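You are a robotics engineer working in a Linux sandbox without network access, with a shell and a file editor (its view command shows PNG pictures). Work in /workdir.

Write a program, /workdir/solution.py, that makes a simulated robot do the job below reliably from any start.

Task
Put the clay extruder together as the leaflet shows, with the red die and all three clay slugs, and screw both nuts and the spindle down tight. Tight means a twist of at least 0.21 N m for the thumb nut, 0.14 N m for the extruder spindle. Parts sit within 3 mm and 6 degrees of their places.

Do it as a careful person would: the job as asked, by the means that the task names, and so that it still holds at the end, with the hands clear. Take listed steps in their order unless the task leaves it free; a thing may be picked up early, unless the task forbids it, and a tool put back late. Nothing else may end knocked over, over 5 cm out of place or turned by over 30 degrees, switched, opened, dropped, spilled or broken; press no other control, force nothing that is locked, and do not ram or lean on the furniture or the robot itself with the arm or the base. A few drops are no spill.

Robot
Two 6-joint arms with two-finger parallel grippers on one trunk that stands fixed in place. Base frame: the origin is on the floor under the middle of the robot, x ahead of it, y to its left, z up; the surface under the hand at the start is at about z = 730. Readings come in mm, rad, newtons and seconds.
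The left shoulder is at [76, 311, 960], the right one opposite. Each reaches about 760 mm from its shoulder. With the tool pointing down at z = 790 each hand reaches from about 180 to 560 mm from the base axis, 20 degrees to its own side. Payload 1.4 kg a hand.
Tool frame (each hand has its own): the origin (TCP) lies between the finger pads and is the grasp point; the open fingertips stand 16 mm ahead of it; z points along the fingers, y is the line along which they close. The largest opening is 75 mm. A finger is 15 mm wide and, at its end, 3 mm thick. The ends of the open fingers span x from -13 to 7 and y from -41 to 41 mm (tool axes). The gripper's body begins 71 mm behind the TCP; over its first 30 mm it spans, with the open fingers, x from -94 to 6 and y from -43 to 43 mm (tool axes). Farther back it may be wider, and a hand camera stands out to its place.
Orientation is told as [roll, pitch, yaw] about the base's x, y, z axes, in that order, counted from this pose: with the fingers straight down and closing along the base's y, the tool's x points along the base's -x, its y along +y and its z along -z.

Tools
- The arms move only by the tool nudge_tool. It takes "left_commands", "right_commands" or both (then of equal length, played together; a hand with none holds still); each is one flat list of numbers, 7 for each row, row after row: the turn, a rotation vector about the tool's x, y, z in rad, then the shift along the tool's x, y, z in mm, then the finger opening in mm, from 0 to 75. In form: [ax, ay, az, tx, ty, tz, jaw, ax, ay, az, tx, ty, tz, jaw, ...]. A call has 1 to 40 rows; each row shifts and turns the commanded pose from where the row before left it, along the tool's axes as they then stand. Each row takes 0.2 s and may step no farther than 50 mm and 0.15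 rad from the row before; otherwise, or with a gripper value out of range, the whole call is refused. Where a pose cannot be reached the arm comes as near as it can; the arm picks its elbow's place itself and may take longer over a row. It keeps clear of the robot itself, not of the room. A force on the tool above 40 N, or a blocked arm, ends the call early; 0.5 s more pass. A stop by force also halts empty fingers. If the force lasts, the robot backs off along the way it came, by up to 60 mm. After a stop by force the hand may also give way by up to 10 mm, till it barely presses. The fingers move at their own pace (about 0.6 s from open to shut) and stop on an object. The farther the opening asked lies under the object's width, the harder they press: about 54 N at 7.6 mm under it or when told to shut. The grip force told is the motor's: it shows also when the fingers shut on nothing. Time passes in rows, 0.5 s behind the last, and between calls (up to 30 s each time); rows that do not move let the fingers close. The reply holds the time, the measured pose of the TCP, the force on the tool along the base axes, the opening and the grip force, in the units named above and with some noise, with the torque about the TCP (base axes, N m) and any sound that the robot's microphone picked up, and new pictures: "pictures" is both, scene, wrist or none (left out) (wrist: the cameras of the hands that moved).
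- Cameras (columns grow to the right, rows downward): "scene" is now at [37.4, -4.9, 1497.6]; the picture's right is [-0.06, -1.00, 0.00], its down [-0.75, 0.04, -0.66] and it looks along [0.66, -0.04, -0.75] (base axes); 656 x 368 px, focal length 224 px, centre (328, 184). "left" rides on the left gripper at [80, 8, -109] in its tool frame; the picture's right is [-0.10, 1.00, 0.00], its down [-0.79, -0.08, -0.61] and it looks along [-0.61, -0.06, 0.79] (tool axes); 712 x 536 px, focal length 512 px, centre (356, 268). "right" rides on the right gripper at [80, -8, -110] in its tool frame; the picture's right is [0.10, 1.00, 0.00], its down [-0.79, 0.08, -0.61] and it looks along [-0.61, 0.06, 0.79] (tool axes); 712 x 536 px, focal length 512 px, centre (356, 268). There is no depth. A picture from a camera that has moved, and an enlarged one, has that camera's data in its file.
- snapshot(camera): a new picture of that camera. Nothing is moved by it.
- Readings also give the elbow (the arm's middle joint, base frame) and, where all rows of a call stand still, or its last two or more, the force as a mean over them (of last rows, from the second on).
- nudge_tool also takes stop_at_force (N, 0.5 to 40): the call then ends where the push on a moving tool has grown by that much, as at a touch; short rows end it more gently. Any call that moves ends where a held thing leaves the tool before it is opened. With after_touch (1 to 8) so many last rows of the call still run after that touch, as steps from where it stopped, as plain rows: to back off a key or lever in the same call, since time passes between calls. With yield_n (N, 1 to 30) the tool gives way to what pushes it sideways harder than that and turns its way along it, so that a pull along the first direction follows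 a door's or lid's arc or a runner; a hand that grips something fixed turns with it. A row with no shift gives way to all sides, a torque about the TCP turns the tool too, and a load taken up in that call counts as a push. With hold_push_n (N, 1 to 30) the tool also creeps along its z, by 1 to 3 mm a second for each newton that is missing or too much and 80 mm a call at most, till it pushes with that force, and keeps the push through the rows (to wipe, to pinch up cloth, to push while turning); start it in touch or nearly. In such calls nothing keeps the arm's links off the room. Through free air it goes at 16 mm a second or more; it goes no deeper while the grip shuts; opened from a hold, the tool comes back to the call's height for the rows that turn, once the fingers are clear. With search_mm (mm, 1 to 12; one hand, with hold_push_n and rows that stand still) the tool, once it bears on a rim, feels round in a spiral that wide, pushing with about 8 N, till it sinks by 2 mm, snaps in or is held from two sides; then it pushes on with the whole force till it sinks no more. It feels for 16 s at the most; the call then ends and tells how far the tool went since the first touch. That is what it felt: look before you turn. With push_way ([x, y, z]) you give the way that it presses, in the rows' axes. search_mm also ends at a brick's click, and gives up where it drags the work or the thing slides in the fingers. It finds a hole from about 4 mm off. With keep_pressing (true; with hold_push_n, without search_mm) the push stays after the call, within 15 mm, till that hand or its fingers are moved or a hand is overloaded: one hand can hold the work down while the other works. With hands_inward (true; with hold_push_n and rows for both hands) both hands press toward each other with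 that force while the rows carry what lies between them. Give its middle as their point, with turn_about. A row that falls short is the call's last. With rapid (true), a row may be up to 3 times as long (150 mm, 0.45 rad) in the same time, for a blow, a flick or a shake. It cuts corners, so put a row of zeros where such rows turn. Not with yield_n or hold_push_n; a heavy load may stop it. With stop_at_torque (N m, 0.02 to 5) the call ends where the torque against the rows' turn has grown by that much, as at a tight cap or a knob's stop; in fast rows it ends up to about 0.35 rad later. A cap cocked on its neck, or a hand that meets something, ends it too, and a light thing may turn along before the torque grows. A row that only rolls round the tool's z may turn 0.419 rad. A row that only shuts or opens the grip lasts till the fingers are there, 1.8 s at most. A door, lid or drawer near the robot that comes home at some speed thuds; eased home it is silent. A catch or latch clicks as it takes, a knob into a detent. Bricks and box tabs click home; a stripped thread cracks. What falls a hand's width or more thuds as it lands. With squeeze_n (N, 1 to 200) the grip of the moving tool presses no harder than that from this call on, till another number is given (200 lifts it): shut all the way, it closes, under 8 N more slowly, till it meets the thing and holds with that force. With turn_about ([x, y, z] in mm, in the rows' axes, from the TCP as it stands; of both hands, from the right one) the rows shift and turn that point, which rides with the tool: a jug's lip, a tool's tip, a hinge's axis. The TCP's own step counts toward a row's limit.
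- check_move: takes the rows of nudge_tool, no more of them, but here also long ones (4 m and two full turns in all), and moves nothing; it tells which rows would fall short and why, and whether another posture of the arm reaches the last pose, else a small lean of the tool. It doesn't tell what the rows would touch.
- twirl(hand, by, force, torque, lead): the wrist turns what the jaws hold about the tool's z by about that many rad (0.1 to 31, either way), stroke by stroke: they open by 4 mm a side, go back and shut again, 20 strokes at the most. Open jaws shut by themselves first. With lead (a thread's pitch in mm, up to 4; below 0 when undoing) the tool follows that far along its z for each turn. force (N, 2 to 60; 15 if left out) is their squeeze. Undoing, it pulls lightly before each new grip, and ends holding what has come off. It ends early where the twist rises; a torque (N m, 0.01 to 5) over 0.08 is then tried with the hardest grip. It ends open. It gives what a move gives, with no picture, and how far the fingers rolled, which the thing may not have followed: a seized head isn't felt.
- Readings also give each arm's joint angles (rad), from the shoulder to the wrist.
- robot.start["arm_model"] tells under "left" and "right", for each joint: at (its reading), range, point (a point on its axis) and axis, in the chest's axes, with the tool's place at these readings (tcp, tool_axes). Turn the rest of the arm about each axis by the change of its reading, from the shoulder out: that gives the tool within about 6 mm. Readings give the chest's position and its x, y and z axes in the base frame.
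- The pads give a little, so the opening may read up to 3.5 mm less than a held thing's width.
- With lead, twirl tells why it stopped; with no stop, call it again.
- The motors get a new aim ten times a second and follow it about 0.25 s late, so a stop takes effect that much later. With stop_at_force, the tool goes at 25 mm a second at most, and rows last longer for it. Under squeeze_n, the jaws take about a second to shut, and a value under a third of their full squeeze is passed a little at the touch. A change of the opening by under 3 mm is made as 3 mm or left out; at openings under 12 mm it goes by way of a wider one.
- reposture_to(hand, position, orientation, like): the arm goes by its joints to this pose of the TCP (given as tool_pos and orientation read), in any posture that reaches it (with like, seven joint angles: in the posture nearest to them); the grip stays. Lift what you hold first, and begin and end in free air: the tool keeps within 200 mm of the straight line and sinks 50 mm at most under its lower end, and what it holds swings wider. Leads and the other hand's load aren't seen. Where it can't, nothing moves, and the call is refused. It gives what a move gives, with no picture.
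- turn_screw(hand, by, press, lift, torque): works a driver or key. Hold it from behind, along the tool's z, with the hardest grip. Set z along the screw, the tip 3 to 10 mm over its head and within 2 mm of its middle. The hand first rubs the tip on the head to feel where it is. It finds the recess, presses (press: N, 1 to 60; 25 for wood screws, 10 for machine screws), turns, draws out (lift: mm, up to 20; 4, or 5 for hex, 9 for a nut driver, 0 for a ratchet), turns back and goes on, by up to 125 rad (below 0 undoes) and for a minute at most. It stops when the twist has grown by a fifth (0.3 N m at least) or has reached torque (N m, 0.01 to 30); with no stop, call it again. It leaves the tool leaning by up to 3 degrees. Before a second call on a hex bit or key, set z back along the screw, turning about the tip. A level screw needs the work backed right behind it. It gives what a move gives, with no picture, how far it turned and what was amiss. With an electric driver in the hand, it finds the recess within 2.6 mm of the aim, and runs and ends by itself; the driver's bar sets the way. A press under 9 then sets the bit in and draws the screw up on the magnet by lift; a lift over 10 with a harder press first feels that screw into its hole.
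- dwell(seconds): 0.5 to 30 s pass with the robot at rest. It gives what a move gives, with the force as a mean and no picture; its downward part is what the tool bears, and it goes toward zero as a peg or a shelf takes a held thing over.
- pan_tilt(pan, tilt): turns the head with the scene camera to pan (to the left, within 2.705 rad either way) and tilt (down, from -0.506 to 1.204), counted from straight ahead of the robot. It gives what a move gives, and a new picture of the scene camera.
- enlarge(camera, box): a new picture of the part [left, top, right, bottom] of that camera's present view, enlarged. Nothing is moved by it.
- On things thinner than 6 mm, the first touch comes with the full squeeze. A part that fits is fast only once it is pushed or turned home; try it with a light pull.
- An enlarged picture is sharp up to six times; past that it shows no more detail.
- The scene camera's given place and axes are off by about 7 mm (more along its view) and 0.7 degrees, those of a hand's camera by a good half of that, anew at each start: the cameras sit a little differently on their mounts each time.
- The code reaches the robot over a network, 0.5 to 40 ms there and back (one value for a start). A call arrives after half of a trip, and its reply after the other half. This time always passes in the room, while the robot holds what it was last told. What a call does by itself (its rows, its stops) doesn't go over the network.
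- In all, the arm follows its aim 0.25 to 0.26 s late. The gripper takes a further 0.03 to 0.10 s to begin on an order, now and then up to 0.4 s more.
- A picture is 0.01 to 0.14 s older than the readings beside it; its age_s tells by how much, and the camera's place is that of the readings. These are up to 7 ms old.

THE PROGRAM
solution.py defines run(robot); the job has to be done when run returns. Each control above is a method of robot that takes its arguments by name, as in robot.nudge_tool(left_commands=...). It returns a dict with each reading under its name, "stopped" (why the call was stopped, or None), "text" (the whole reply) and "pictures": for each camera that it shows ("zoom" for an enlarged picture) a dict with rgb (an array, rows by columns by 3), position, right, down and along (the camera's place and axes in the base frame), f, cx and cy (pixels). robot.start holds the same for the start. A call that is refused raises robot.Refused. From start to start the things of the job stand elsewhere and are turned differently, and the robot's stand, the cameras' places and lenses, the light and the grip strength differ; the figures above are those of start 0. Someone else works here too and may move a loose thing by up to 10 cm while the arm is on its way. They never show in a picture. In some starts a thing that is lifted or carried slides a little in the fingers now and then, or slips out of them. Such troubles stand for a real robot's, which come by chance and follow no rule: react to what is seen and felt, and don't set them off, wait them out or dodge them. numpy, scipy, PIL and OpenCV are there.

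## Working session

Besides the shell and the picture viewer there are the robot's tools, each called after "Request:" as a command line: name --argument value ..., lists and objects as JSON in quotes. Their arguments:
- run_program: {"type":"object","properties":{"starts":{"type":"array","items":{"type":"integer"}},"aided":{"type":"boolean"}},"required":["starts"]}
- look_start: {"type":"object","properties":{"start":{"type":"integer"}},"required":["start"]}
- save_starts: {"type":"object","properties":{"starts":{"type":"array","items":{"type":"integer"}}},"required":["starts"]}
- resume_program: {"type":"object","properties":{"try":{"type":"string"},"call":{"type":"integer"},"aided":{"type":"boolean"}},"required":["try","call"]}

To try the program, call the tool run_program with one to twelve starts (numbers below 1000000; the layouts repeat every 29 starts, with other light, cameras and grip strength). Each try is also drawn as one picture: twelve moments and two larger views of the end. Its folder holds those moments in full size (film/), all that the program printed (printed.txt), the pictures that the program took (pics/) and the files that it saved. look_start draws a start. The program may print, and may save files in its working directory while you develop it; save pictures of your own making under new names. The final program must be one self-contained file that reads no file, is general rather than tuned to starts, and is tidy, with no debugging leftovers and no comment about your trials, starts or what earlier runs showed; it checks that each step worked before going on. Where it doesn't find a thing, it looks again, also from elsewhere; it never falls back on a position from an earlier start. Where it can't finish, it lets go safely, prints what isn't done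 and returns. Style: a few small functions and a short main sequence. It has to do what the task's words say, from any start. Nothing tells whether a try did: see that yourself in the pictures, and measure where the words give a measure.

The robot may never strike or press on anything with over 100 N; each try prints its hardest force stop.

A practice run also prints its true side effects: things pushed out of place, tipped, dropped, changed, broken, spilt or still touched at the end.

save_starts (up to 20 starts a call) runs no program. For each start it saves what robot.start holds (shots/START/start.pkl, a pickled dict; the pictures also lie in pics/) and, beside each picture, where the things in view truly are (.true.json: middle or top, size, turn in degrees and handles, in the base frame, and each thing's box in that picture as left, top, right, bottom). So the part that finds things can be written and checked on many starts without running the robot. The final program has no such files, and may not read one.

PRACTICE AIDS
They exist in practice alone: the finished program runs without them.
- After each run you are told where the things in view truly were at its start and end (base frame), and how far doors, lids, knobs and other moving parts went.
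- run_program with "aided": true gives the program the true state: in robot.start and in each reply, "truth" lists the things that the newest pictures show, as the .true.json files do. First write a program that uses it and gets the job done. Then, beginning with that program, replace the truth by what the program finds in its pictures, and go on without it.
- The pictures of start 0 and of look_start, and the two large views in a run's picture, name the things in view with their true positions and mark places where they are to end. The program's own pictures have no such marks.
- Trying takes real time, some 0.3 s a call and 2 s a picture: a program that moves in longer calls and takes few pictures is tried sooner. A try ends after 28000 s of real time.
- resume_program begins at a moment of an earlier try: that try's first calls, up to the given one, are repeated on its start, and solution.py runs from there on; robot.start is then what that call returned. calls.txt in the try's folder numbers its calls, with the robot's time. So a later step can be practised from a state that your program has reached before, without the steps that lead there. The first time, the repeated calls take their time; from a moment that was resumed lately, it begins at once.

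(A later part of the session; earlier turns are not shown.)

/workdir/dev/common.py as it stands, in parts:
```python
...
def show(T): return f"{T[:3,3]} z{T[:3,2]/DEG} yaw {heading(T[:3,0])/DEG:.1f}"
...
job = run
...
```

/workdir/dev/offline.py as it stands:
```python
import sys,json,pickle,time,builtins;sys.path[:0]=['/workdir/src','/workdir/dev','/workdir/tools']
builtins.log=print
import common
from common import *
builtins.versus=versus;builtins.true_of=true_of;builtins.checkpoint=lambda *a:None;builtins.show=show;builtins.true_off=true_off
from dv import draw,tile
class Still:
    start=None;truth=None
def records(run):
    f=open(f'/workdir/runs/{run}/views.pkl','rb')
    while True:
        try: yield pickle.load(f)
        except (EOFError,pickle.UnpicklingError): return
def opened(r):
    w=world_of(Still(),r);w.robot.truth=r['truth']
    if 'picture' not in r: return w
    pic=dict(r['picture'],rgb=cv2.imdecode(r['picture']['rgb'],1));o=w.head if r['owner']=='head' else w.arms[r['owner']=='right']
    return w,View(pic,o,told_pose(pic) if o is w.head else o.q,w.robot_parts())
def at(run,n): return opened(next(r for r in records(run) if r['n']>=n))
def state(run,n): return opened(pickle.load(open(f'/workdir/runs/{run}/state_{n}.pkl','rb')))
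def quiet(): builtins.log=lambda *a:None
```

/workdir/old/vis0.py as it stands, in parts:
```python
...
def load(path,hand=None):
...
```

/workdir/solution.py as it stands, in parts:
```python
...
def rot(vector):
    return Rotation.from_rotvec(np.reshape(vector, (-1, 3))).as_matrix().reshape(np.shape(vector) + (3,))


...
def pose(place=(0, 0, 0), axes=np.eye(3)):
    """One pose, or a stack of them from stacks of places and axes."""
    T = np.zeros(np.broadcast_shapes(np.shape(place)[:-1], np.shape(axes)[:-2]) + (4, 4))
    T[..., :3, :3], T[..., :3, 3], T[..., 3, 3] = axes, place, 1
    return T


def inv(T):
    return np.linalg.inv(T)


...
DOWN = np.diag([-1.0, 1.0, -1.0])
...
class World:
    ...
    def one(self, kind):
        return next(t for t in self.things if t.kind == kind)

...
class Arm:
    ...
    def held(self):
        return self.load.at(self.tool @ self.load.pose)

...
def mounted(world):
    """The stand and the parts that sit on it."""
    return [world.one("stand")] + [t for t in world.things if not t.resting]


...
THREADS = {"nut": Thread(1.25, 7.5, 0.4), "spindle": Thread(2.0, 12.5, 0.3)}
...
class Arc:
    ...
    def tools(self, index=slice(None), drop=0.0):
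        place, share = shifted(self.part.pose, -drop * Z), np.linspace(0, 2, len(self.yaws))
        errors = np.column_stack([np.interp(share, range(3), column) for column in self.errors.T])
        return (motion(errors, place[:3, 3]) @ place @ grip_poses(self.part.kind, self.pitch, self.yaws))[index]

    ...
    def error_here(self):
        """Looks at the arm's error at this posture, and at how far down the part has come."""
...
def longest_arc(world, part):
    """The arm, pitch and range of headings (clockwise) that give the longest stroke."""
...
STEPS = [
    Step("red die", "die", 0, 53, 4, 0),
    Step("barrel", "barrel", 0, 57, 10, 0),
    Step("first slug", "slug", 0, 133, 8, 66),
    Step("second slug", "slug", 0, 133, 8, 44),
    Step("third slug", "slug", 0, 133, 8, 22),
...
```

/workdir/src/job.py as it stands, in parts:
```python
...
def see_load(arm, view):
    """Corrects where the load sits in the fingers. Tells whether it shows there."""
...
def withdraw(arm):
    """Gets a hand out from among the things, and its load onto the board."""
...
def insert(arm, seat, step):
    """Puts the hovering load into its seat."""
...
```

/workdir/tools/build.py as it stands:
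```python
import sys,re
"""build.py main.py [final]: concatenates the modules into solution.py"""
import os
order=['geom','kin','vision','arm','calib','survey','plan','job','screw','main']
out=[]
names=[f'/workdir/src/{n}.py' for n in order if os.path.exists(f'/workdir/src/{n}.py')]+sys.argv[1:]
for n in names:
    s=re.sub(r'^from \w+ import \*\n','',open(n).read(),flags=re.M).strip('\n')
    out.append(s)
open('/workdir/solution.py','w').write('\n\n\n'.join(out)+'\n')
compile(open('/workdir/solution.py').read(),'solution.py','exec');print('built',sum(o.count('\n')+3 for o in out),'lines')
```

```bash
cd /workdir && cat > dev/mock.py <<'EOF'
"""a kinematic stand-in for the robot, to smoke-test code paths on recorded states"""
import sys;sys.path.insert(0,'/workdir/dev')
from offline import *
def mocked(r):
    w,v=opened(r);pic=dict(r['picture'],rgb=cv2.imdecode(r['picture']['rgb'],1))
    w.picture=lambda camera,box:pic
    def call(control,**k):
        for a in w.arms:
            if (c:=k.get(a.name+'_commands')):
                T=a.told
                for row in np.reshape(c,(-1,7)): T=T@pose(row[3:6],rot(row[:3]))
                w.readings[a.name+'_tool_pos']=T[:3,3];w.readings[a.name+'_orientation']=Rotation.from_matrix(T[:3,:3]@inv(DOWN)).as_euler('xyz')
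                if row[6] or not a.load: w.readings[a.name+'_opening']=row[6]
                print('   move',a.name,len(c)//7,T[:3,3].round(),row[6])
        return dict(stopped=None,text='')
    w.call=call
    return w,v
EOF
cat > /tmp/t.py <<'EOF'
import sys;sys.path.insert(0,'/workdir/dev')
from mock import *
import job
rs=[r for r in records('034_start4') if r['by']=='error_here']
for r in rs[3],rs[-3]:
    w,v=mocked(r);p=mounted(w)[-1];st=[s for s in STEPS if s.kind==p.kind][0]
    end=w.one("stand").pose @ pose((st.x, 0, st.z - THREADS[p.kind].length))
    a=longest_arc(w,p,end);a.arm=v.owner;print(a.pitch,len(a.yaws),a.error_here(),a.tools(0)[:3,3])
    import screw;k=screw.anchor;screw.anchor=lambda *a:False;a.errors[:]=[1,2,3,0,0,.01];print(a.error_here());screw.anchor=k
run,g=pickle.load(open('/tmp/pairs/034_start1_0228.pkl','rb'))
w,v=mocked(g[0]);arm=v.owner;see_load(arm,v);print(show(arm.held.pose))
job.see_load=lambda *a:True
t=time.process_time();withdraw(arm);withdraw(arm.other);print(show(w.things[-1].pose),time.process_time()-t)
EOF
OMP_NUM_THREADS=1 python /tmp/t.py 2>&1 | cut -c1-200; python tools/build.py dev/common.py; python -m pyflakes solution.py 2>&1 | head
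```

```text
  anchor left 0.85 [-0.88  0.41  0.15  0.21  0.25 -0.52] [0.08 0.12 0.33]
  knob 0.66 [-0.5  -0.14 -0.59  0.2  -0.14  0.  ] 181.7 TRUE [ 0.2  0.4 -0. ] yaw -123.0 tilt 0 stand ([442.0, 25.0, 834.0], 83.0, 0)
0.6981317007977318 39 [-0.92  0.45  0.15  0.    0.   -0.01] [449.42  73.08 944.06]
  knob 0.56 [-0.92 -0.07 -4.39 -0.16  0.23  0.  ] 181.4 TRUE [0.2 0.4 0.3] yaw -123.0 tilt 0 stand ([442.0, 25.0, 834.0], 83.0, 0)
[ 1.    2.    3.    0.   -0.    0.01]
  anchor left 0.74 [-1.33 -0.8   0.54 -0.32 -0.14  0.27] [0.34 0.47 1.56]
  knob 0.86 [-0.51 -0.08 -0.5   0.01  0.44 11.84] 157.7 TRUE [ 1.   1.  -0.2] yaw 154.0 tilt 0 stand ([443.0, 25.0, 834.0], 83.0, 0)
1.0471975511965976 35 [-1.21 -1.08  0.54 -0.01 -0.    0.  ] [440.07  17.62 997.38]
  knob 0.79 [ 0.66 -1.24 -3.04  0.1  -0.27  8.16] 157.4 TRUE [1.  1.  0.1] yaw 154.0 tilt 0 stand ([443.0, 25.0, 834.0], 83.0, 0)
[1.   2.   3.   0.   0.   0.01]
  load 0.86 [  9.29  -0.5  -13.29   0.43  50.74  -0.57]
[555.53  75.88 897.26] z[ 35.15 -25.65  37.27] yaw -131.9
   move left 10 [565. 113. 931.] 0.0
   move right 21 [ 274. -425.  997.] 75.0
   move left 18 [449.  30. 814.] 0.0
   move left 4 [449.  30. 784.] 0.0
   move left 6 [449.  30. 768.] 0.0
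   move left 1 [449.  30. 768.] 43.0
   move left 6 [424.  34. 784.] 43.0
[450.33  16.95 748.59] z[19.15 14.82 51.93] yaw -99.5 1.7928802489999995
built 2016 lines
python3.13: No module named pyflakes
```

Request:
run_program --starts '[1,25,31,38,40,42,43,44,47,29,32,35]' --aided true

```text
start 1: the program ran to its end; ended at 1497 s after 1004 calls; force stops 0; side effects: none; picture: runs/035_start1/film.png
truly, at the start (base frame, mm): extruder stand middle [566.0, 74.0, 834.0], turned -35.0 degrees; extruder die middle [543.0, 448.0, 737.0], turned -25.0 degrees; extruder barrel middle [445.0, 279.0, 784.0], turned -142.0 degrees; clay slug middle [455.0, 197.0, 753.0], turned -90.0 degrees; clay slug middle [535.0, 195.0, 753.0], turned -90.0 degrees; clay slug middle [528.0, 269.0, 753.0], turned -108.0 degrees; extruder piston middle [397.0, -98.0, 748.0], turned 32.0 degrees; extruder yoke middle [523.0, -107.0, 752.0], turned 152.0 degrees; thumb nut middle [399.0, 2.0, 744.0], turned 96.0 degrees; thumb nut middle [421.0, 116.0, 751.0], turned 148.0 degrees; extruder spindle middle [481.0, -284.0, 750.0], turned 153.0 degrees; extruder die middle [444.0, 358.0, 749.0], turned -90.0 degrees; extruder board middle [520.0, 65.0, 753.0], turned -90.0 degrees; extruder die middle [596.0, 358.0, 749.0], turned -90.0 degrees
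truly, at the end (base frame, mm): extruder stand middle [566.0, 74.0, 834.0], turned -35.0 degrees; extruder barrel middle [565.0, 75.0, 841.0], turned -164.0 degrees; clay slug middle [564.0, 75.0, 864.0], turned -105.0 degrees; extruder piston middle [565.0, 74.0, 886.0], turned 130.0 degrees; extruder yoke middle [566.0, 74.0, 912.0], turned 145.0 degrees; thumb nut middle [520.0, 106.0, 925.0], turned -87.0 degrees; thumb nut middle [611.0, 42.0, 925.0], turned 97.0 degrees; extruder spindle middle [566.0, 74.0, 949.0], turned 176.0 degrees; extruder die middle [444.0, 358.0, 749.0], turned -90.0 degrees; extruder die middle [596.0, 358.0, 749.0], turned -90.0 degrees
barrel[-1, 0, 99]/0 slug[-2, 0, 100]/0 slug[-2, 0, 122]/0 slug[-1, -1, 78]/0 piston[-1, -1, 144]/0 yoke[0, 0, 170]/0 nut[-56, 0, 183]/0 nut[55, 0, 183]/0 spindle[0, 0, 207]/0

start 25: the program ran to its end; ended at 1470 s after 993 calls; force stops 0; side effects: none; picture: runs/035_start25/film.png
truly, at the start (base frame, mm): extruder stand middle [538.0, 2.0, 834.0], turned -26.0 degrees; extruder die middle [468.0, 356.0, 745.0], turned -51.0 degrees; extruder barrel middle [373.0, 222.0, 784.0], turned 13.0 degrees; clay slug middle [607.0, 178.0, 741.0], turned 138.0 degrees; clay slug middle [504.0, 158.0, 753.0], turned 30.0 degrees; clay slug middle [520.0, 220.0, 753.0], turned -90.0 degrees; extruder piston middle [405.0, -51.0, 753.0], turned 82.0 degrees; extruder yoke middle [579.0, -207.0, 752.0], turned -28.0 degrees; thumb nut middle [371.0, -184.0, 751.0], turned 79.0 degrees; thumb nut middle [348.0, -67.0, 742.0], turned -93.0 degrees; extruder spindle middle [571.0, -377.0, 745.0], turned 139.0 degrees; extruder die middle [394.0, 308.0, 749.0], turned -90.0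 degrees; extruder board middle [470.0, 15.0, 753.0], turned -90.0 degrees
truly, at the end (base frame, mm): extruder stand middle [538.0, 0.0, 834.0], turned -27.0 degrees; extruder barrel middle [537.0, 0.0, 841.0], turned -21.0 degrees; clay slug middle [537.0, 1.0, 864.0], turned 123.0 degrees; clay slug middle [538.0, 1.0, 820.0], turned 16.0 degrees; extruder piston middle [538.0, 0.0, 886.0], turned 79.0 degrees; extruder yoke middle [538.0, 1.0, 912.0], turned -27.0 degrees; thumb nut middle [488.0, 26.0, 925.0], turned 90.0 degrees; thumb nut middle [587.0, -25.0, 925.0], turned -44.0 degrees; extruder spindle middle [538.0, 1.0, 949.0], turned -141.0 degrees; extruder die middle [395.0, 308.0, 749.0], turned -90.0 degrees; extruder die middle [547.0, 308.0, 749.0], turned -90.0 degrees
barrel[-1, 0, 99]/0 slug[-1, 0, 122]/0 slug[0, 1, 78]/0 slug[-1, 0, 100]/0 piston[0, 0, 144]/0 yoke[0, 1, 170]/0 nut[-56, 0, 183]/0 nut[55, 0, 183]/0 spindle[0, 1, 207]/0

start 31: the program ran to its end; ended at 802 s after 621 calls; force stops 0; side effects: extruder nut is still touched; picture: runs/035_start31/film.png
truly, at the start (base frame, mm): extruder stand middle [520.0, -35.0, 834.0], turned -90.0 degrees; extruder die middle [477.0, 348.0, 737.0], turned -23.0 degrees; extruder barrel middle [565.0, 181.0, 784.0], turned 109.0 degrees; clay slug middle [430.0, 48.0, 753.0], turned -28.0 degrees; clay slug middle [451.0, 149.0, 753.0], turned -111.0 degrees; clay slug middle [643.0, 152.0, 748.0], turned -139.0 degrees; extruder piston middle [400.0, -227.0, 749.0], turned 80.0 degrees; extruder yoke middle [618.0, -233.0, 752.0], turned 9.0 degrees; thumb nut middle [429.0, -70.0, 751.0], turned 113.0 degrees; thumb nut middle [641.0, -25.0, 744.0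], turned 118.0 degrees; extruder spindle middle [561.0, -382.0, 751.0], turned -73.0 degrees; extruder die middle [444.0, 258.0, 749.0], turned -90.0 degrees; extruder board middle [520.0, -35.0, 753.0], turned -90.0 degrees
truly, at the end (base frame, mm): extruder stand middle [520.0, -35.0, 834.0], turned -90.0 degrees; extruder barrel middle [521.0, -36.0, 841.0], turned 102.0 degrees; clay slug middle [520.0, -36.0, 864.0], turned -153.0 degrees; extruder piston middle [521.0, -36.0, 886.0], turned 131.0 degrees; extruder yoke middle [521.0, -34.0, 912.0], turned 90.0 degrees; thumb nut middle [266.0, 424.0, 986.0], turned 115.0 degrees; thumb nut middle [641.0, -25.0, 744.0], turned 119.0 degrees; extruder spindle middle [559.0, -382.0, 751.0], turned -91.0 degrees; extruder die middle [444.0, 258.0, 749.0], turned -90.0 degrees; extruder die middle [596.0, 258.0, 749.0], turned -90.0 degrees
475 row 18 steps farther than a row can; nothing moved
497 row 18 steps farther than a row can; nothing moved
511 row 5 steps farther than a row can; nothing moved
532 row 18 steps farther than a row can; nothing moved
546 row 5 steps farther than a row can; nothing moved
567 row 18 steps farther than a row can; nothing moved
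589 row 18 steps farther than a row can; nothing moved
611 row 18 steps farther than a row can; nothing moved
Not done: first nut, second nut, spindle (row 18 steps farther than a row can; nothing moved).
barrel[1, 1, 99]/0 slug[1, 1, 100]/0 slug[1, 0, 122]/0 piston[1, 1, 144]/0 yoke[-1, 1, 170]/0

start 38: the program ran to its end; ended at 1520 s after 993 calls; force stops 0; side effects: none; picture: runs/035_start38/film.png
truly, at the start (base frame, mm): extruder stand middle [517.0, 12.0, 834.0], turned -94.0 degrees; extruder die middle [484.0, 378.0, 737.0], turned 27.0 degrees; extruder barrel middle [495.0, 224.0, 784.0], turned -94.0 degrees; clay slug middle [486.0, 148.0, 753.0], turned -25.0 degrees; clay slug middle [568.0, 182.0, 753.0], turned -160.0 degrees; clay slug middle [637.0, 181.0, 753.0], turned 42.0 degrees; extruder piston middle [635.0, -40.0, 749.0], turned -63.0 degrees; extruder yoke middle [631.0, -190.0, 745.0], turned 87.0 degrees; thumb nut middle [438.0, 95.0, 751.0], turned -93.0 degrees; thumb nut middle [412.0, -101.0, 751.0], turned -16.0 degrees; extruder spindle middle [509.0, -275.0, 757.0], turned -55.0 degrees; extruder board middle [517.0, 12.0, 753.0], turned -94.0 degrees; extruder die middle [459.0, 309.0, 749.0], turned -94.0 degrees
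truly, at the end (base frame, mm): extruder stand middle [518.0, 10.0, 834.0], turned -94.0 degrees; extruder barrel middle [520.0, 10.0, 841.0], turned -145.0 degrees; clay slug middle [520.0, 9.0, 820.0], turned -35.0 degrees; clay slug middle [520.0, 11.0, 842.0], turned 176.0 degrees; clay slug middle [521.0, 10.0, 864.0], turned 15.0 degrees; extruder piston middle [520.0, 10.0, 886.0], turned -57.0 degrees; extruder yoke middle [519.0, 11.0, 912.0], turned 86.0 degrees; thumb nut middle [522.0, 66.0, 925.0], turned -107.0 degrees; thumb nut middle [515.0, -46.0, 925.0], turned 107.0 degrees; extruder spindle middle [519.0, 11.0, 949.0], turned -96.0 degrees; extruder die middle [460.0, 308.0, 749.0], turned -94.0 degrees; extruder die middle [612.0, 299.0, 749.0], turned -94.0 degrees
die[0, 1, 60]/0 barrel[0, 2, 99]/0 slug[1, 2, 78]/0 slug[-1, 2, 100]/0 slug[0, 3, 122]/0 piston[0, 2, 144]/0 yoke[-1, 1, 170]/0 nut[-56, 0, 183]/0 nut[56, 1, 183]/0 spindle[-1, 1, 207]/0

start 40: the program ran to its end; ended at 1391 s after 921 calls; force stops 0; side effects: none; picture: runs/035_start40/film.png
truly, at the start (base frame, mm): extruder stand middle [468.0, 87.0, 834.0], turned -173.0 degrees; extruder die middle [465.0, 408.0, 744.0], turned 153.0 degrees; extruder barrel middle [453.0, 285.0, 784.0], turned 22.0 degrees; clay slug middle [401.0, 185.0, 753.0], turned -160.0 degrees; clay slug middle [579.0, 211.0, 753.0], turned -83.0 degrees; clay slug middle [485.0, 194.0, 753.0], turned -170.0 degrees; extruder piston middle [410.0, -109.0, 753.0], turned 12.0 degrees; extruder yoke middle [538.0, -125.0, 752.0], turned -93.0 degrees; thumb nut middle [348.0, 78.0, 742.0], turned 79.0 degrees; thumb nut middle [591.0, -150.0, 744.0], turned 37.0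 degrees; extruder spindle middle [401.0, -318.0, 745.0], turned 24.0 degrees; extruder die middle [394.0, 358.0, 749.0], turned -90.0 degrees; extruder board middle [470.0, 65.0, 753.0], turned -90.0 degrees; extruder die middle [546.0, 358.0, 749.0], turned -90.0 degrees
truly, at the end (base frame, mm): extruder stand middle [469.0, 87.0, 834.0], turned -173.0 degrees; extruder die middle [469.0, 86.0, 802.0], turned -69.0 degrees; extruder barrel middle [469.0, 86.0, 841.0], turned -1.0 degrees; clay slug middle [469.0, 85.0, 864.0], turned -127.0 degrees; clay slug middle [469.0, 85.0, 820.0], turned -173.0 degrees; extruder piston middle [469.0, 86.0, 886.0], turned 30.0 degrees; extruder yoke middle [470.0, 88.0, 912.0], turned -173.0 degrees; thumb nut middle [413.0, 80.0, 925.0], turned 40.0 degrees; extruder spindle middle [470.0, 88.0, 949.0], turned 108.0 degrees; extruder die middle [395.0, 358.0, 749.0], turned -90.0 degrees; extruder die middle [547.0, 358.0, 749.0], turned -90.0 degrees
die[0, 1, 60]/0 barrel[0, 1, 99]/0 slug[0, 1, 100]/0 slug[0, 2, 122]/0 slug[0, 2, 78]/0 piston[0, 1, 144]/0 yoke[-1, -1, 170]/0 nut[-55, 0, 183]/0 nut[56, 0, 183]/0 spindle[-1, -1, 207]/0

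start 42: the program ran to its end; ended at 1553 s after 1083 calls; force stops 0; side effects: none; picture: runs/035_start42/film.png
truly, at the start (base frame, mm): extruder stand middle [565.0, -21.0, 834.0], turned -12.0 degrees; extruder die middle [564.0, 379.0, 737.0], turned 174.0 degrees; extruder barrel middle [485.0, 226.0, 784.0], turned -90.0 degrees; clay slug middle [467.0, 133.0, 753.0], turned 70.0 degrees; clay slug middle [669.0, 99.0, 741.0], turned 48.0 degrees; clay slug middle [624.0, 177.0, 753.0], turned 134.0 degrees; extruder piston middle [396.0, -130.0, 748.0], turned 22.0 degrees; extruder yoke middle [618.0, -217.0, 752.0], turned 76.0 degrees; thumb nut middle [420.0, 51.0, 751.0], turned -100.0 degrees; thumb nut middle [517.0, -194.0, 751.0], turned -13.0 degrees; extruder spindle middle [472.0, -374.0, 745.0], turned -173.0 degrees; extruder die middle [444.0, 308.0, 749.0], turned -90.0 degrees; extruder board middle [520.0, 15.0, 753.0], turned -90.0 degrees; extruder die middle [596.0, 308.0, 749.0], turned -90.0 degrees
truly, at the end (base frame, mm): extruder stand middle [560.0, -24.0, 834.0], turned -18.0 degrees; extruder barrel middle [561.0, -24.0, 841.0], turned -94.0 degrees; clay slug middle [561.0, -23.0, 864.0], turned 50.0 degrees; clay slug middle [560.0, -23.0, 842.0], turned 128.0 degrees; extruder piston middle [562.0, -24.0, 886.0], turned 86.0 degrees; extruder yoke middle [561.0, -23.0, 912.0], turned -18.0 degrees; thumb nut middle [506.0, -7.0, 925.0], turned -133.0 degrees; thumb nut middle [613.0, -41.0, 925.0], turned -31.0 degrees; extruder spindle middle [561.0, -23.0, 949.0], turned -116.0 degrees; extruder die middle [444.0, 309.0, 749.0], turned -90.0 degrees; extruder die middle [596.0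, 309.0, 749.0], turned -90.0 degrees
die[0, 0, 60]/0 barrel[1, 0, 99]/0 slug[1, 1, 78]/0 slug[1, 1, 122]/0 slug[0, 1, 100]/0 piston[2, 1, 144]/0 yoke[1, 1, 170]/0 nut[-57, -1, 183]/0 nut[56, 0, 183]/0 spindle[1, 1, 207]/0

start 43: the program ran to its end; ended at 1659 s after 1035 calls; force stops 0; side effects: none; picture: runs/035_start43/film.png
truly, at the start (base frame, mm): extruder stand middle [420.0, -85.0, 834.0], turned -90.0 degrees; extruder die middle [432.0, 291.0, 737.0], turned -74.0 degrees; extruder barrel middle [385.0, 126.0, 784.0], turned -90.0 degrees; clay slug middle [542.0, 26.0, 748.0], turned 113.0 degrees; clay slug middle [473.0, 53.0, 753.0], turned -116.0 degrees; clay slug middle [335.0, 9.0, 753.0], turned -3.0 degrees; extruder piston middle [521.0, -68.0, 753.0], turned 17.0 degrees; extruder yoke middle [536.0, -307.0, 751.0], turned -35.0 degrees; thumb nut middle [541.0, -150.0, 744.0], turned 74.0 degrees; thumb nut middle [294.0, -83.0, 745.0], turned -90.0 degrees; extruder spindle middle [295.0, -342.0, 751.0], turned 169.0 degrees; extruder board middle [420.0, -85.0, 753.0], turned -90.0 degrees; extruder die middle [344.0, 208.0, 749.0], turned -90.0 degrees; extruder die middle [496.0, 208.0, 749.0], turned -90.0 degrees
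truly, at the end (base frame, mm): extruder stand middle [421.0, -85.0, 834.0], turned -90.0 degrees; extruder barrel middle [422.0, -85.0, 841.0], turned -143.0 degrees; clay slug middle [421.0, -84.0, 864.0], turned 64.0 degrees; clay slug middle [423.0, -85.0, 842.0], turned -120.0 degrees; clay slug middle [421.0, -85.0, 820.0], turned -22.0 degrees; extruder piston middle [421.0, -85.0, 886.0], turned 2.0 degrees; extruder yoke middle [421.0, -86.0, 912.0], turned 90.0 degrees; thumb nut middle [420.0, -141.0, 925.0], turned 89.0 degrees; thumb nut middle [421.0, -29.0, 925.0], turned -38.0 degrees; extruder spindle middle [421.0, -86.0, 949.0], turned -114.0 degrees; extruder die middle [345.0, 208.0, 749.0], turned -90.0 degrees; extruder die middle [497.0, 208.0, 749.0], turned -90.0 degrees; extruder board middle [421.0, -85.0, 753.0], turned -90.0 degrees
663 the nut doesn't go into its place
barrel[0, 1, 99]/0 slug[-1, 0, 122]/0 slug[0, 2, 100]/0 slug[0, 0, 78]/0 piston[0, 0, 144]/0 yoke[1, 0, 170]/0 nut[56, -1, 183]/0 nut[-56, 0, 183]/0 spindle[1, 0, 207]/0

start 44: the program ran to its end; ended at 1449 s after 964 calls; force stops 0; side effects: none; picture: runs/035_start44/film.png
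truly, at the start (base frame, mm): extruder stand middle [420.0, 115.0, 834.0], turned -90.0 degrees; extruder die middle [420.0, 408.0, 749.0], turned -90.0 degrees; extruder barrel middle [410.0, 486.0, 772.0], turned -81.0 degrees; clay slug middle [359.0, 309.0, 753.0], turned 9.0 degrees; clay slug middle [551.0, 297.0, 741.0], turned -98.0 degrees; clay slug middle [467.0, 273.0, 753.0], turned 174.0 degrees; extruder piston middle [313.0, -41.0, 753.0], turned 126.0 degrees; extruder yoke middle [505.0, -116.0, 752.0], turned 171.0 degrees; thumb nut middle [516.0, 160.0, 751.0], turned -12.0 degrees; thumb nut middle [297.0, 101.0, 742.0], turned -179.0 degrees; extruder spindle middle [340.0, -288.0, 745.0], turned 172.0 degrees; extruder board middle [420.0, 115.0, 753.0], turned -90.0 degrees; extruder die middle [344.0, 408.0, 749.0], turned -90.0 degrees; extruder die middle [496.0, 408.0, 749.0], turned -90.0 degrees
truly, at the end (base frame, mm): extruder stand middle [421.0, 115.0, 834.0], turned -90.0 degrees; extruder barrel middle [421.0, 115.0, 841.0], turned -153.0 degrees; clay slug middle [421.0, 114.0, 864.0], turned -116.0 degrees; clay slug middle [421.0, 115.0, 842.0], turned 135.0 degrees; extruder piston middle [421.0, 115.0, 886.0], turned 157.0 degrees; extruder yoke middle [421.0, 114.0, 912.0], turned -90.0 degrees; thumb nut middle [421.0, 171.0, 925.0], turned 97.0 degrees; thumb nut middle [421.0, 59.0, 925.0], turned -72.0 degrees; extruder spindle middle [421.0, 114.0, 949.0], turned -92.0 degrees; extruder die middle [345.0, 408.0, 749.0], turned -90.0 degrees; extruder die middle [497.0, 408.0, 749.0], turned -90.0 degrees; blue t-shirt middle [628.0, -475.0, 762.0], its own corners (two of the hem, then the upper outer ends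) [[549.0, -480.0, 731.0], [621.0, -472.0, 731.0], [677.0, -574.0, 731.0], [573.0, -399.0, 731.0]], the middle of its top edge [712.0, -498.0, 735.0], 20% lying open; extruder board middle [421.0, 115.0, 753.0], turned -90.0 degrees
444 the nut has slid too far in the fingers
die[0, 0, 60]/0 barrel[0, 0, 99]/0 slug[-1, 0, 78]/0 slug[1, 0, 122]/0 slug[0, 0, 100]/0 piston[0, 0, 144]/0 yoke[1, 0, 170]/0 nut[-56, 0, 183]/0 nut[56, 0, 183]/0 spindle[1, 0, 207]/0

start 47: the program ran to its end; ended at 1684 s after 1056 calls; force stops 0; side effects: none; picture: runs/035_start47/film.png
truly, at the start (base frame, mm): extruder stand middle [465.0, -10.0, 834.0], turned 90.0 degrees; extruder die middle [379.0, 227.0, 749.0], turned 159.0 degrees; extruder barrel middle [434.0, 387.0, 772.0], turned 16.0 degrees; clay slug middle [604.0, 131.0, 741.0], turned 82.0 degrees; clay slug middle [516.0, 130.0, 753.0], turned -85.0 degrees; clay slug middle [590.0, 209.0, 749.0], turned -61.0 degrees; extruder piston middle [571.0, 60.0, 753.0], turned 77.0 degrees; extruder yoke middle [416.0, -172.0, 752.0], turned -59.0 degrees; thumb nut middle [352.0, -35.0, 742.0], turned 98.0 degrees; thumb nut middle [552.0, -36.0, 751.0], turned 44.0 degrees; extruder spindle middle [374.0, -322.0, 749.0], turned 125.0 degrees; extruder die middle [394.0, 299.0, 749.0], turned -89.0 degrees; extruder board middle [473.0, 6.0, 753.0], turned -89.0 degrees; extruder die middle [546.0, 300.0, 749.0], turned -89.0 degrees
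truly, at the end (base frame, mm): extruder stand middle [468.0, -8.0, 834.0], turned 92.0 degrees; extruder die middle [469.0, -8.0, 802.0], turned 93.0 degrees; extruder barrel middle [469.0, -8.0, 841.0], turned 19.0 degrees; clay slug middle [470.0, -9.0, 842.0], turned 70.0 degrees; clay slug middle [470.0, -8.0, 820.0], turned -92.0 degrees; clay slug middle [469.0, -8.0, 864.0], turned -70.0 degrees; extruder piston middle [469.0, -9.0, 886.0], turned 61.0 degrees; extruder yoke middle [469.0, -9.0, 912.0], turned -88.0 degrees; thumb nut middle [470.0, -64.0, 925.0], turned -13.0 degrees; thumb nut middle [466.0, 48.0, 925.0], turned -22.0 degrees; extruder spindle middle [469.0, -9.0, 949.0], turned -103.0 degrees; extruder die middle [395.0, 299.0, 749.0], turned -89.0 degrees; extruder die middle [547.0, 300.0, 749.0], turned -89.0 degrees
126 the barrel isn't where it was
447 the hand can't get there
die[0, -1, 60]/0 barrel[0, -1, 99]/0 slug[-1, -2, 100]/0 slug[0, -2, 78]/0 slug[0, -1, 122]/0 piston[-1, -1, 144]/0 yoke[-1, -1, 170]/0 nut[-56, 0, 183]/0 nut[56, 0, 183]/0 spindle[-1, -1, 207]/0

start 29: the program ran to its end; ended at 1450 s after 923 calls; force stops 0; side effects: none; picture: runs/035_start29/film.png
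truly, at the start (base frame, mm): extruder stand middle [470.0, 65.0, 834.0], turned -90.0 degrees; extruder die middle [495.0, 441.0, 737.0], turned -55.0 degrees; extruder barrel middle [414.0, 272.0, 784.0], turned -76.0 degrees; clay slug middle [437.0, 181.0, 753.0], turned 84.0 degrees; clay slug middle [559.0, 174.0, 753.0], turned -71.0 degrees; clay slug middle [487.0, 249.0, 753.0], turned -36.0 degrees; extruder piston middle [346.0, -147.0, 748.0], turned -51.0 degrees; extruder yoke middle [561.0, -13.0, 752.0], turned 90.0 degrees; thumb nut middle [439.0, -51.0, 751.0], turned -133.0 degrees; thumb nut middle [473.0, -139.0, 751.0], turned -46.0 degrees; extruder spindle middle [402.0, -273.0, 750.0], turned 97.0 degrees; extruder die middle [394.0, 358.0, 749.0], turned -90.0 degrees; extruder board middle [470.0, 65.0, 753.0], turned -90.0 degrees; extruder die middle [546.0, 358.0, 749.0], turned -90.0 degrees
truly, at the end (base frame, mm): extruder stand middle [471.0, 65.0, 834.0], turned -90.0 degrees; extruder die middle [472.0, 65.0, 802.0], turned -58.0 degrees; extruder barrel middle [472.0, 65.0, 841.0], turned -26.0 degrees; clay slug middle [472.0, 65.0, 842.0], turned 78.0 degrees; clay slug middle [473.0, 65.0, 864.0], turned -78.0 degrees; clay slug middle [473.0, 65.0, 820.0], turned -50.0 degrees; extruder piston middle [473.0, 65.0, 886.0], turned 27.0 degrees; extruder yoke middle [472.0, 66.0, 912.0], turned 90.0 degrees; thumb nut middle [471.0, 9.0, 925.0], turned -158.0 degrees; thumb nut middle [471.0, 121.0, 925.0], turned -48.0 degrees; extruder spindle middle [472.0, 66.0, 949.0], turned -160.0 degrees; extruder die middle [395.0, 358.0, 749.0], turned -90.0 degrees; extruder die middle [547.0, 358.0, 749.0], turned -90.0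 degrees
die[0, 1, 60]/0 barrel[0, 1, 99]/0 slug[0, 1, 100]/0 slug[0, 2, 122]/0 slug[0, 2, 78]/0 piston[0, 2, 144]/0 yoke[-1, 1, 170]/0 nut[56, 0, 183]/0 nut[-56, 0, 183]/0 spindle[-1, 1, 207]/0

start 32: the program ran to its end; ended at 1475 s after 1019 calls; force stops 0; side effects: none; picture: runs/035_start32/film.png
truly, at the start (base frame, mm): extruder stand middle [470.0, 115.0, 834.0], turned -90.0 degrees; extruder die middle [398.0, 325.0, 749.0], turned 63.0 degrees; extruder barrel middle [443.0, 493.0, 772.0], turned 131.0 degrees; clay slug middle [380.0, 242.0, 753.0], turned 59.0 degrees; clay slug middle [461.0, 239.0, 753.0], turned 167.0 degrees; clay slug middle [543.0, 302.0, 753.0], turned 16.0 degrees; extruder piston middle [347.0, -38.0, 748.0], turned -59.0 degrees; extruder yoke middle [571.0, -43.0, 752.0], turned -131.0 degrees; thumb nut middle [381.0, 175.0, 751.0], turned -1.0 degrees; thumb nut middle [368.0, 95.0, 751.0], turned -179.0 degrees; extruder spindle middle [471.0, -161.0, 757.0], turned -20.0 degrees; extruder die middle [394.0, 408.0, 749.0], turned -90.0 degrees; extruder die middle [546.0, 408.0, 749.0], turned -90.0 degrees; extruder board middle [470.0, 115.0, 753.0], turned -90.0 degrees
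truly, at the end (base frame, mm): extruder stand middle [467.0, 119.0, 834.0], turned -95.0 degrees; extruder die middle [467.0, 120.0, 802.0], turned 8.0 degrees; extruder barrel middle [468.0, 120.0, 841.0], turned 91.0 degrees; clay slug middle [468.0, 121.0, 864.0], turned 47.0 degrees; clay slug middle [468.0, 119.0, 820.0], turned 148.0 degrees; extruder piston middle [468.0, 120.0, 886.0], turned 17.0 degrees; extruder yoke middle [468.0, 120.0, 912.0], turned -95.0 degrees; thumb nut middle [472.0, 175.0, 925.0], turned -32.0 degrees; thumb nut middle [462.0, 64.0, 925.0], turned 154.0 degrees; extruder spindle middle [468.0, 120.0, 961.0], turned -96.0 degrees; extruder die middle [395.0, 408.0, 749.0], turned -90.0 degrees; extruder die middle [547.0, 408.0, 749.0], turned -90.0 degrees
372 the yoke can't be put there with this grip
654 the nut has slid too far in the fingers
904 row 13 steps farther than a row can; nothing moved
919 row 13 steps farther than a row can; nothing moved
934 row 13 steps farther than a row can; nothing moved
949 row 13 steps farther than a row can; nothing moved
964 row 13 steps farther than a row can; nothing moved
979 row 13 steps farther than a row can; nothing moved
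994 row 13 steps farther than a row can; nothing moved
1009 row 13 steps farther than a row can; nothing moved
Not done: spindle (row 13 steps farther than a row can; nothing moved).
die[-1, 0, 60]/0 barrel[-1, 1, 99]/0 slug[-2, 1, 122]/0 slug[0, 1, 78]/0 slug[-1, 2, 100]/0 piston[-1, 1, 144]/0 yoke[-1, 1, 170]/0 nut[-56, 0, 183]/0 nut[55, 0, 183]/0 spindle[-1, 1, 219]/0

start 35: the program ran to its end; ended at 1500 s after 996 calls; force stops 0; side effects: none; picture: runs/035_start35/film.png
truly, at the start (base frame, mm): extruder stand middle [510.0, 89.0, 834.0], turned 5.0 degrees; extruder die middle [466.0, 445.0, 737.0], turned 107.0 degrees; extruder barrel middle [468.0, 291.0, 784.0], turned 115.0 degrees; clay slug middle [633.0, 157.0, 741.0], turned 20.0 degrees; clay slug middle [516.0, 189.0, 753.0], turned -153.0 degrees; clay slug middle [558.0, 288.0, 753.0], turned -89.0 degrees; extruder piston middle [362.0, -169.0, 753.0], turned -117.0 degrees; extruder yoke middle [576.0, -153.0, 752.0], turned 85.0 degrees; thumb nut middle [373.0, -16.0, 751.0], turned 30.0 degrees; thumb nut middle [430.0, -55.0, 751.0], turned -91.0 degrees; extruder spindle middle [373.0, -254.0, 750.0], turned 70.0 degrees; extruder die middle [394.0, 358.0, 749.0], turned -90.0 degrees; extruder board middle [470.0, 65.0, 753.0], turned -90.0 degrees
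truly, at the end (base frame, mm): extruder stand middle [510.0, 89.0, 834.0], turned 5.0 degrees; extruder barrel middle [511.0, 90.0, 841.0], turned 93.0 degrees; clay slug middle [511.0, 90.0, 864.0], turned 43.0 degrees; clay slug middle [511.0, 90.0, 842.0], turned -156.0 degrees; clay slug middle [511.0, 91.0, 820.0], turned -86.0 degrees; extruder piston middle [512.0, 90.0, 886.0], turned -82.0 degrees; extruder yoke middle [511.0, 90.0, 912.0], turned 5.0 degrees; thumb nut middle [455.0, 85.0, 925.0], turned -149.0 degrees; extruder spindle middle [511.0, 90.0, 949.0], turned -138.0 degrees; extruder die middle [394.0, 358.0, 749.0], turned -90.0 degrees; extruder die middle [546.0, 358.0, 749.0], turned -90.0 degrees
448 the nut has slid too far in the fingers
die[1, 1, 60]/0 barrel[1, 1, 99]/0 slug[1, 1, 122]/0 slug[1, 1, 100]/0 slug[1, 2, 78]/0 piston[2, 1, 144]/0 yoke[1, 1, 170]/0 nut[-55, 1, 183]/0 nut[56, 0, 183]/0 spindle[1, 1, 207]/0
```

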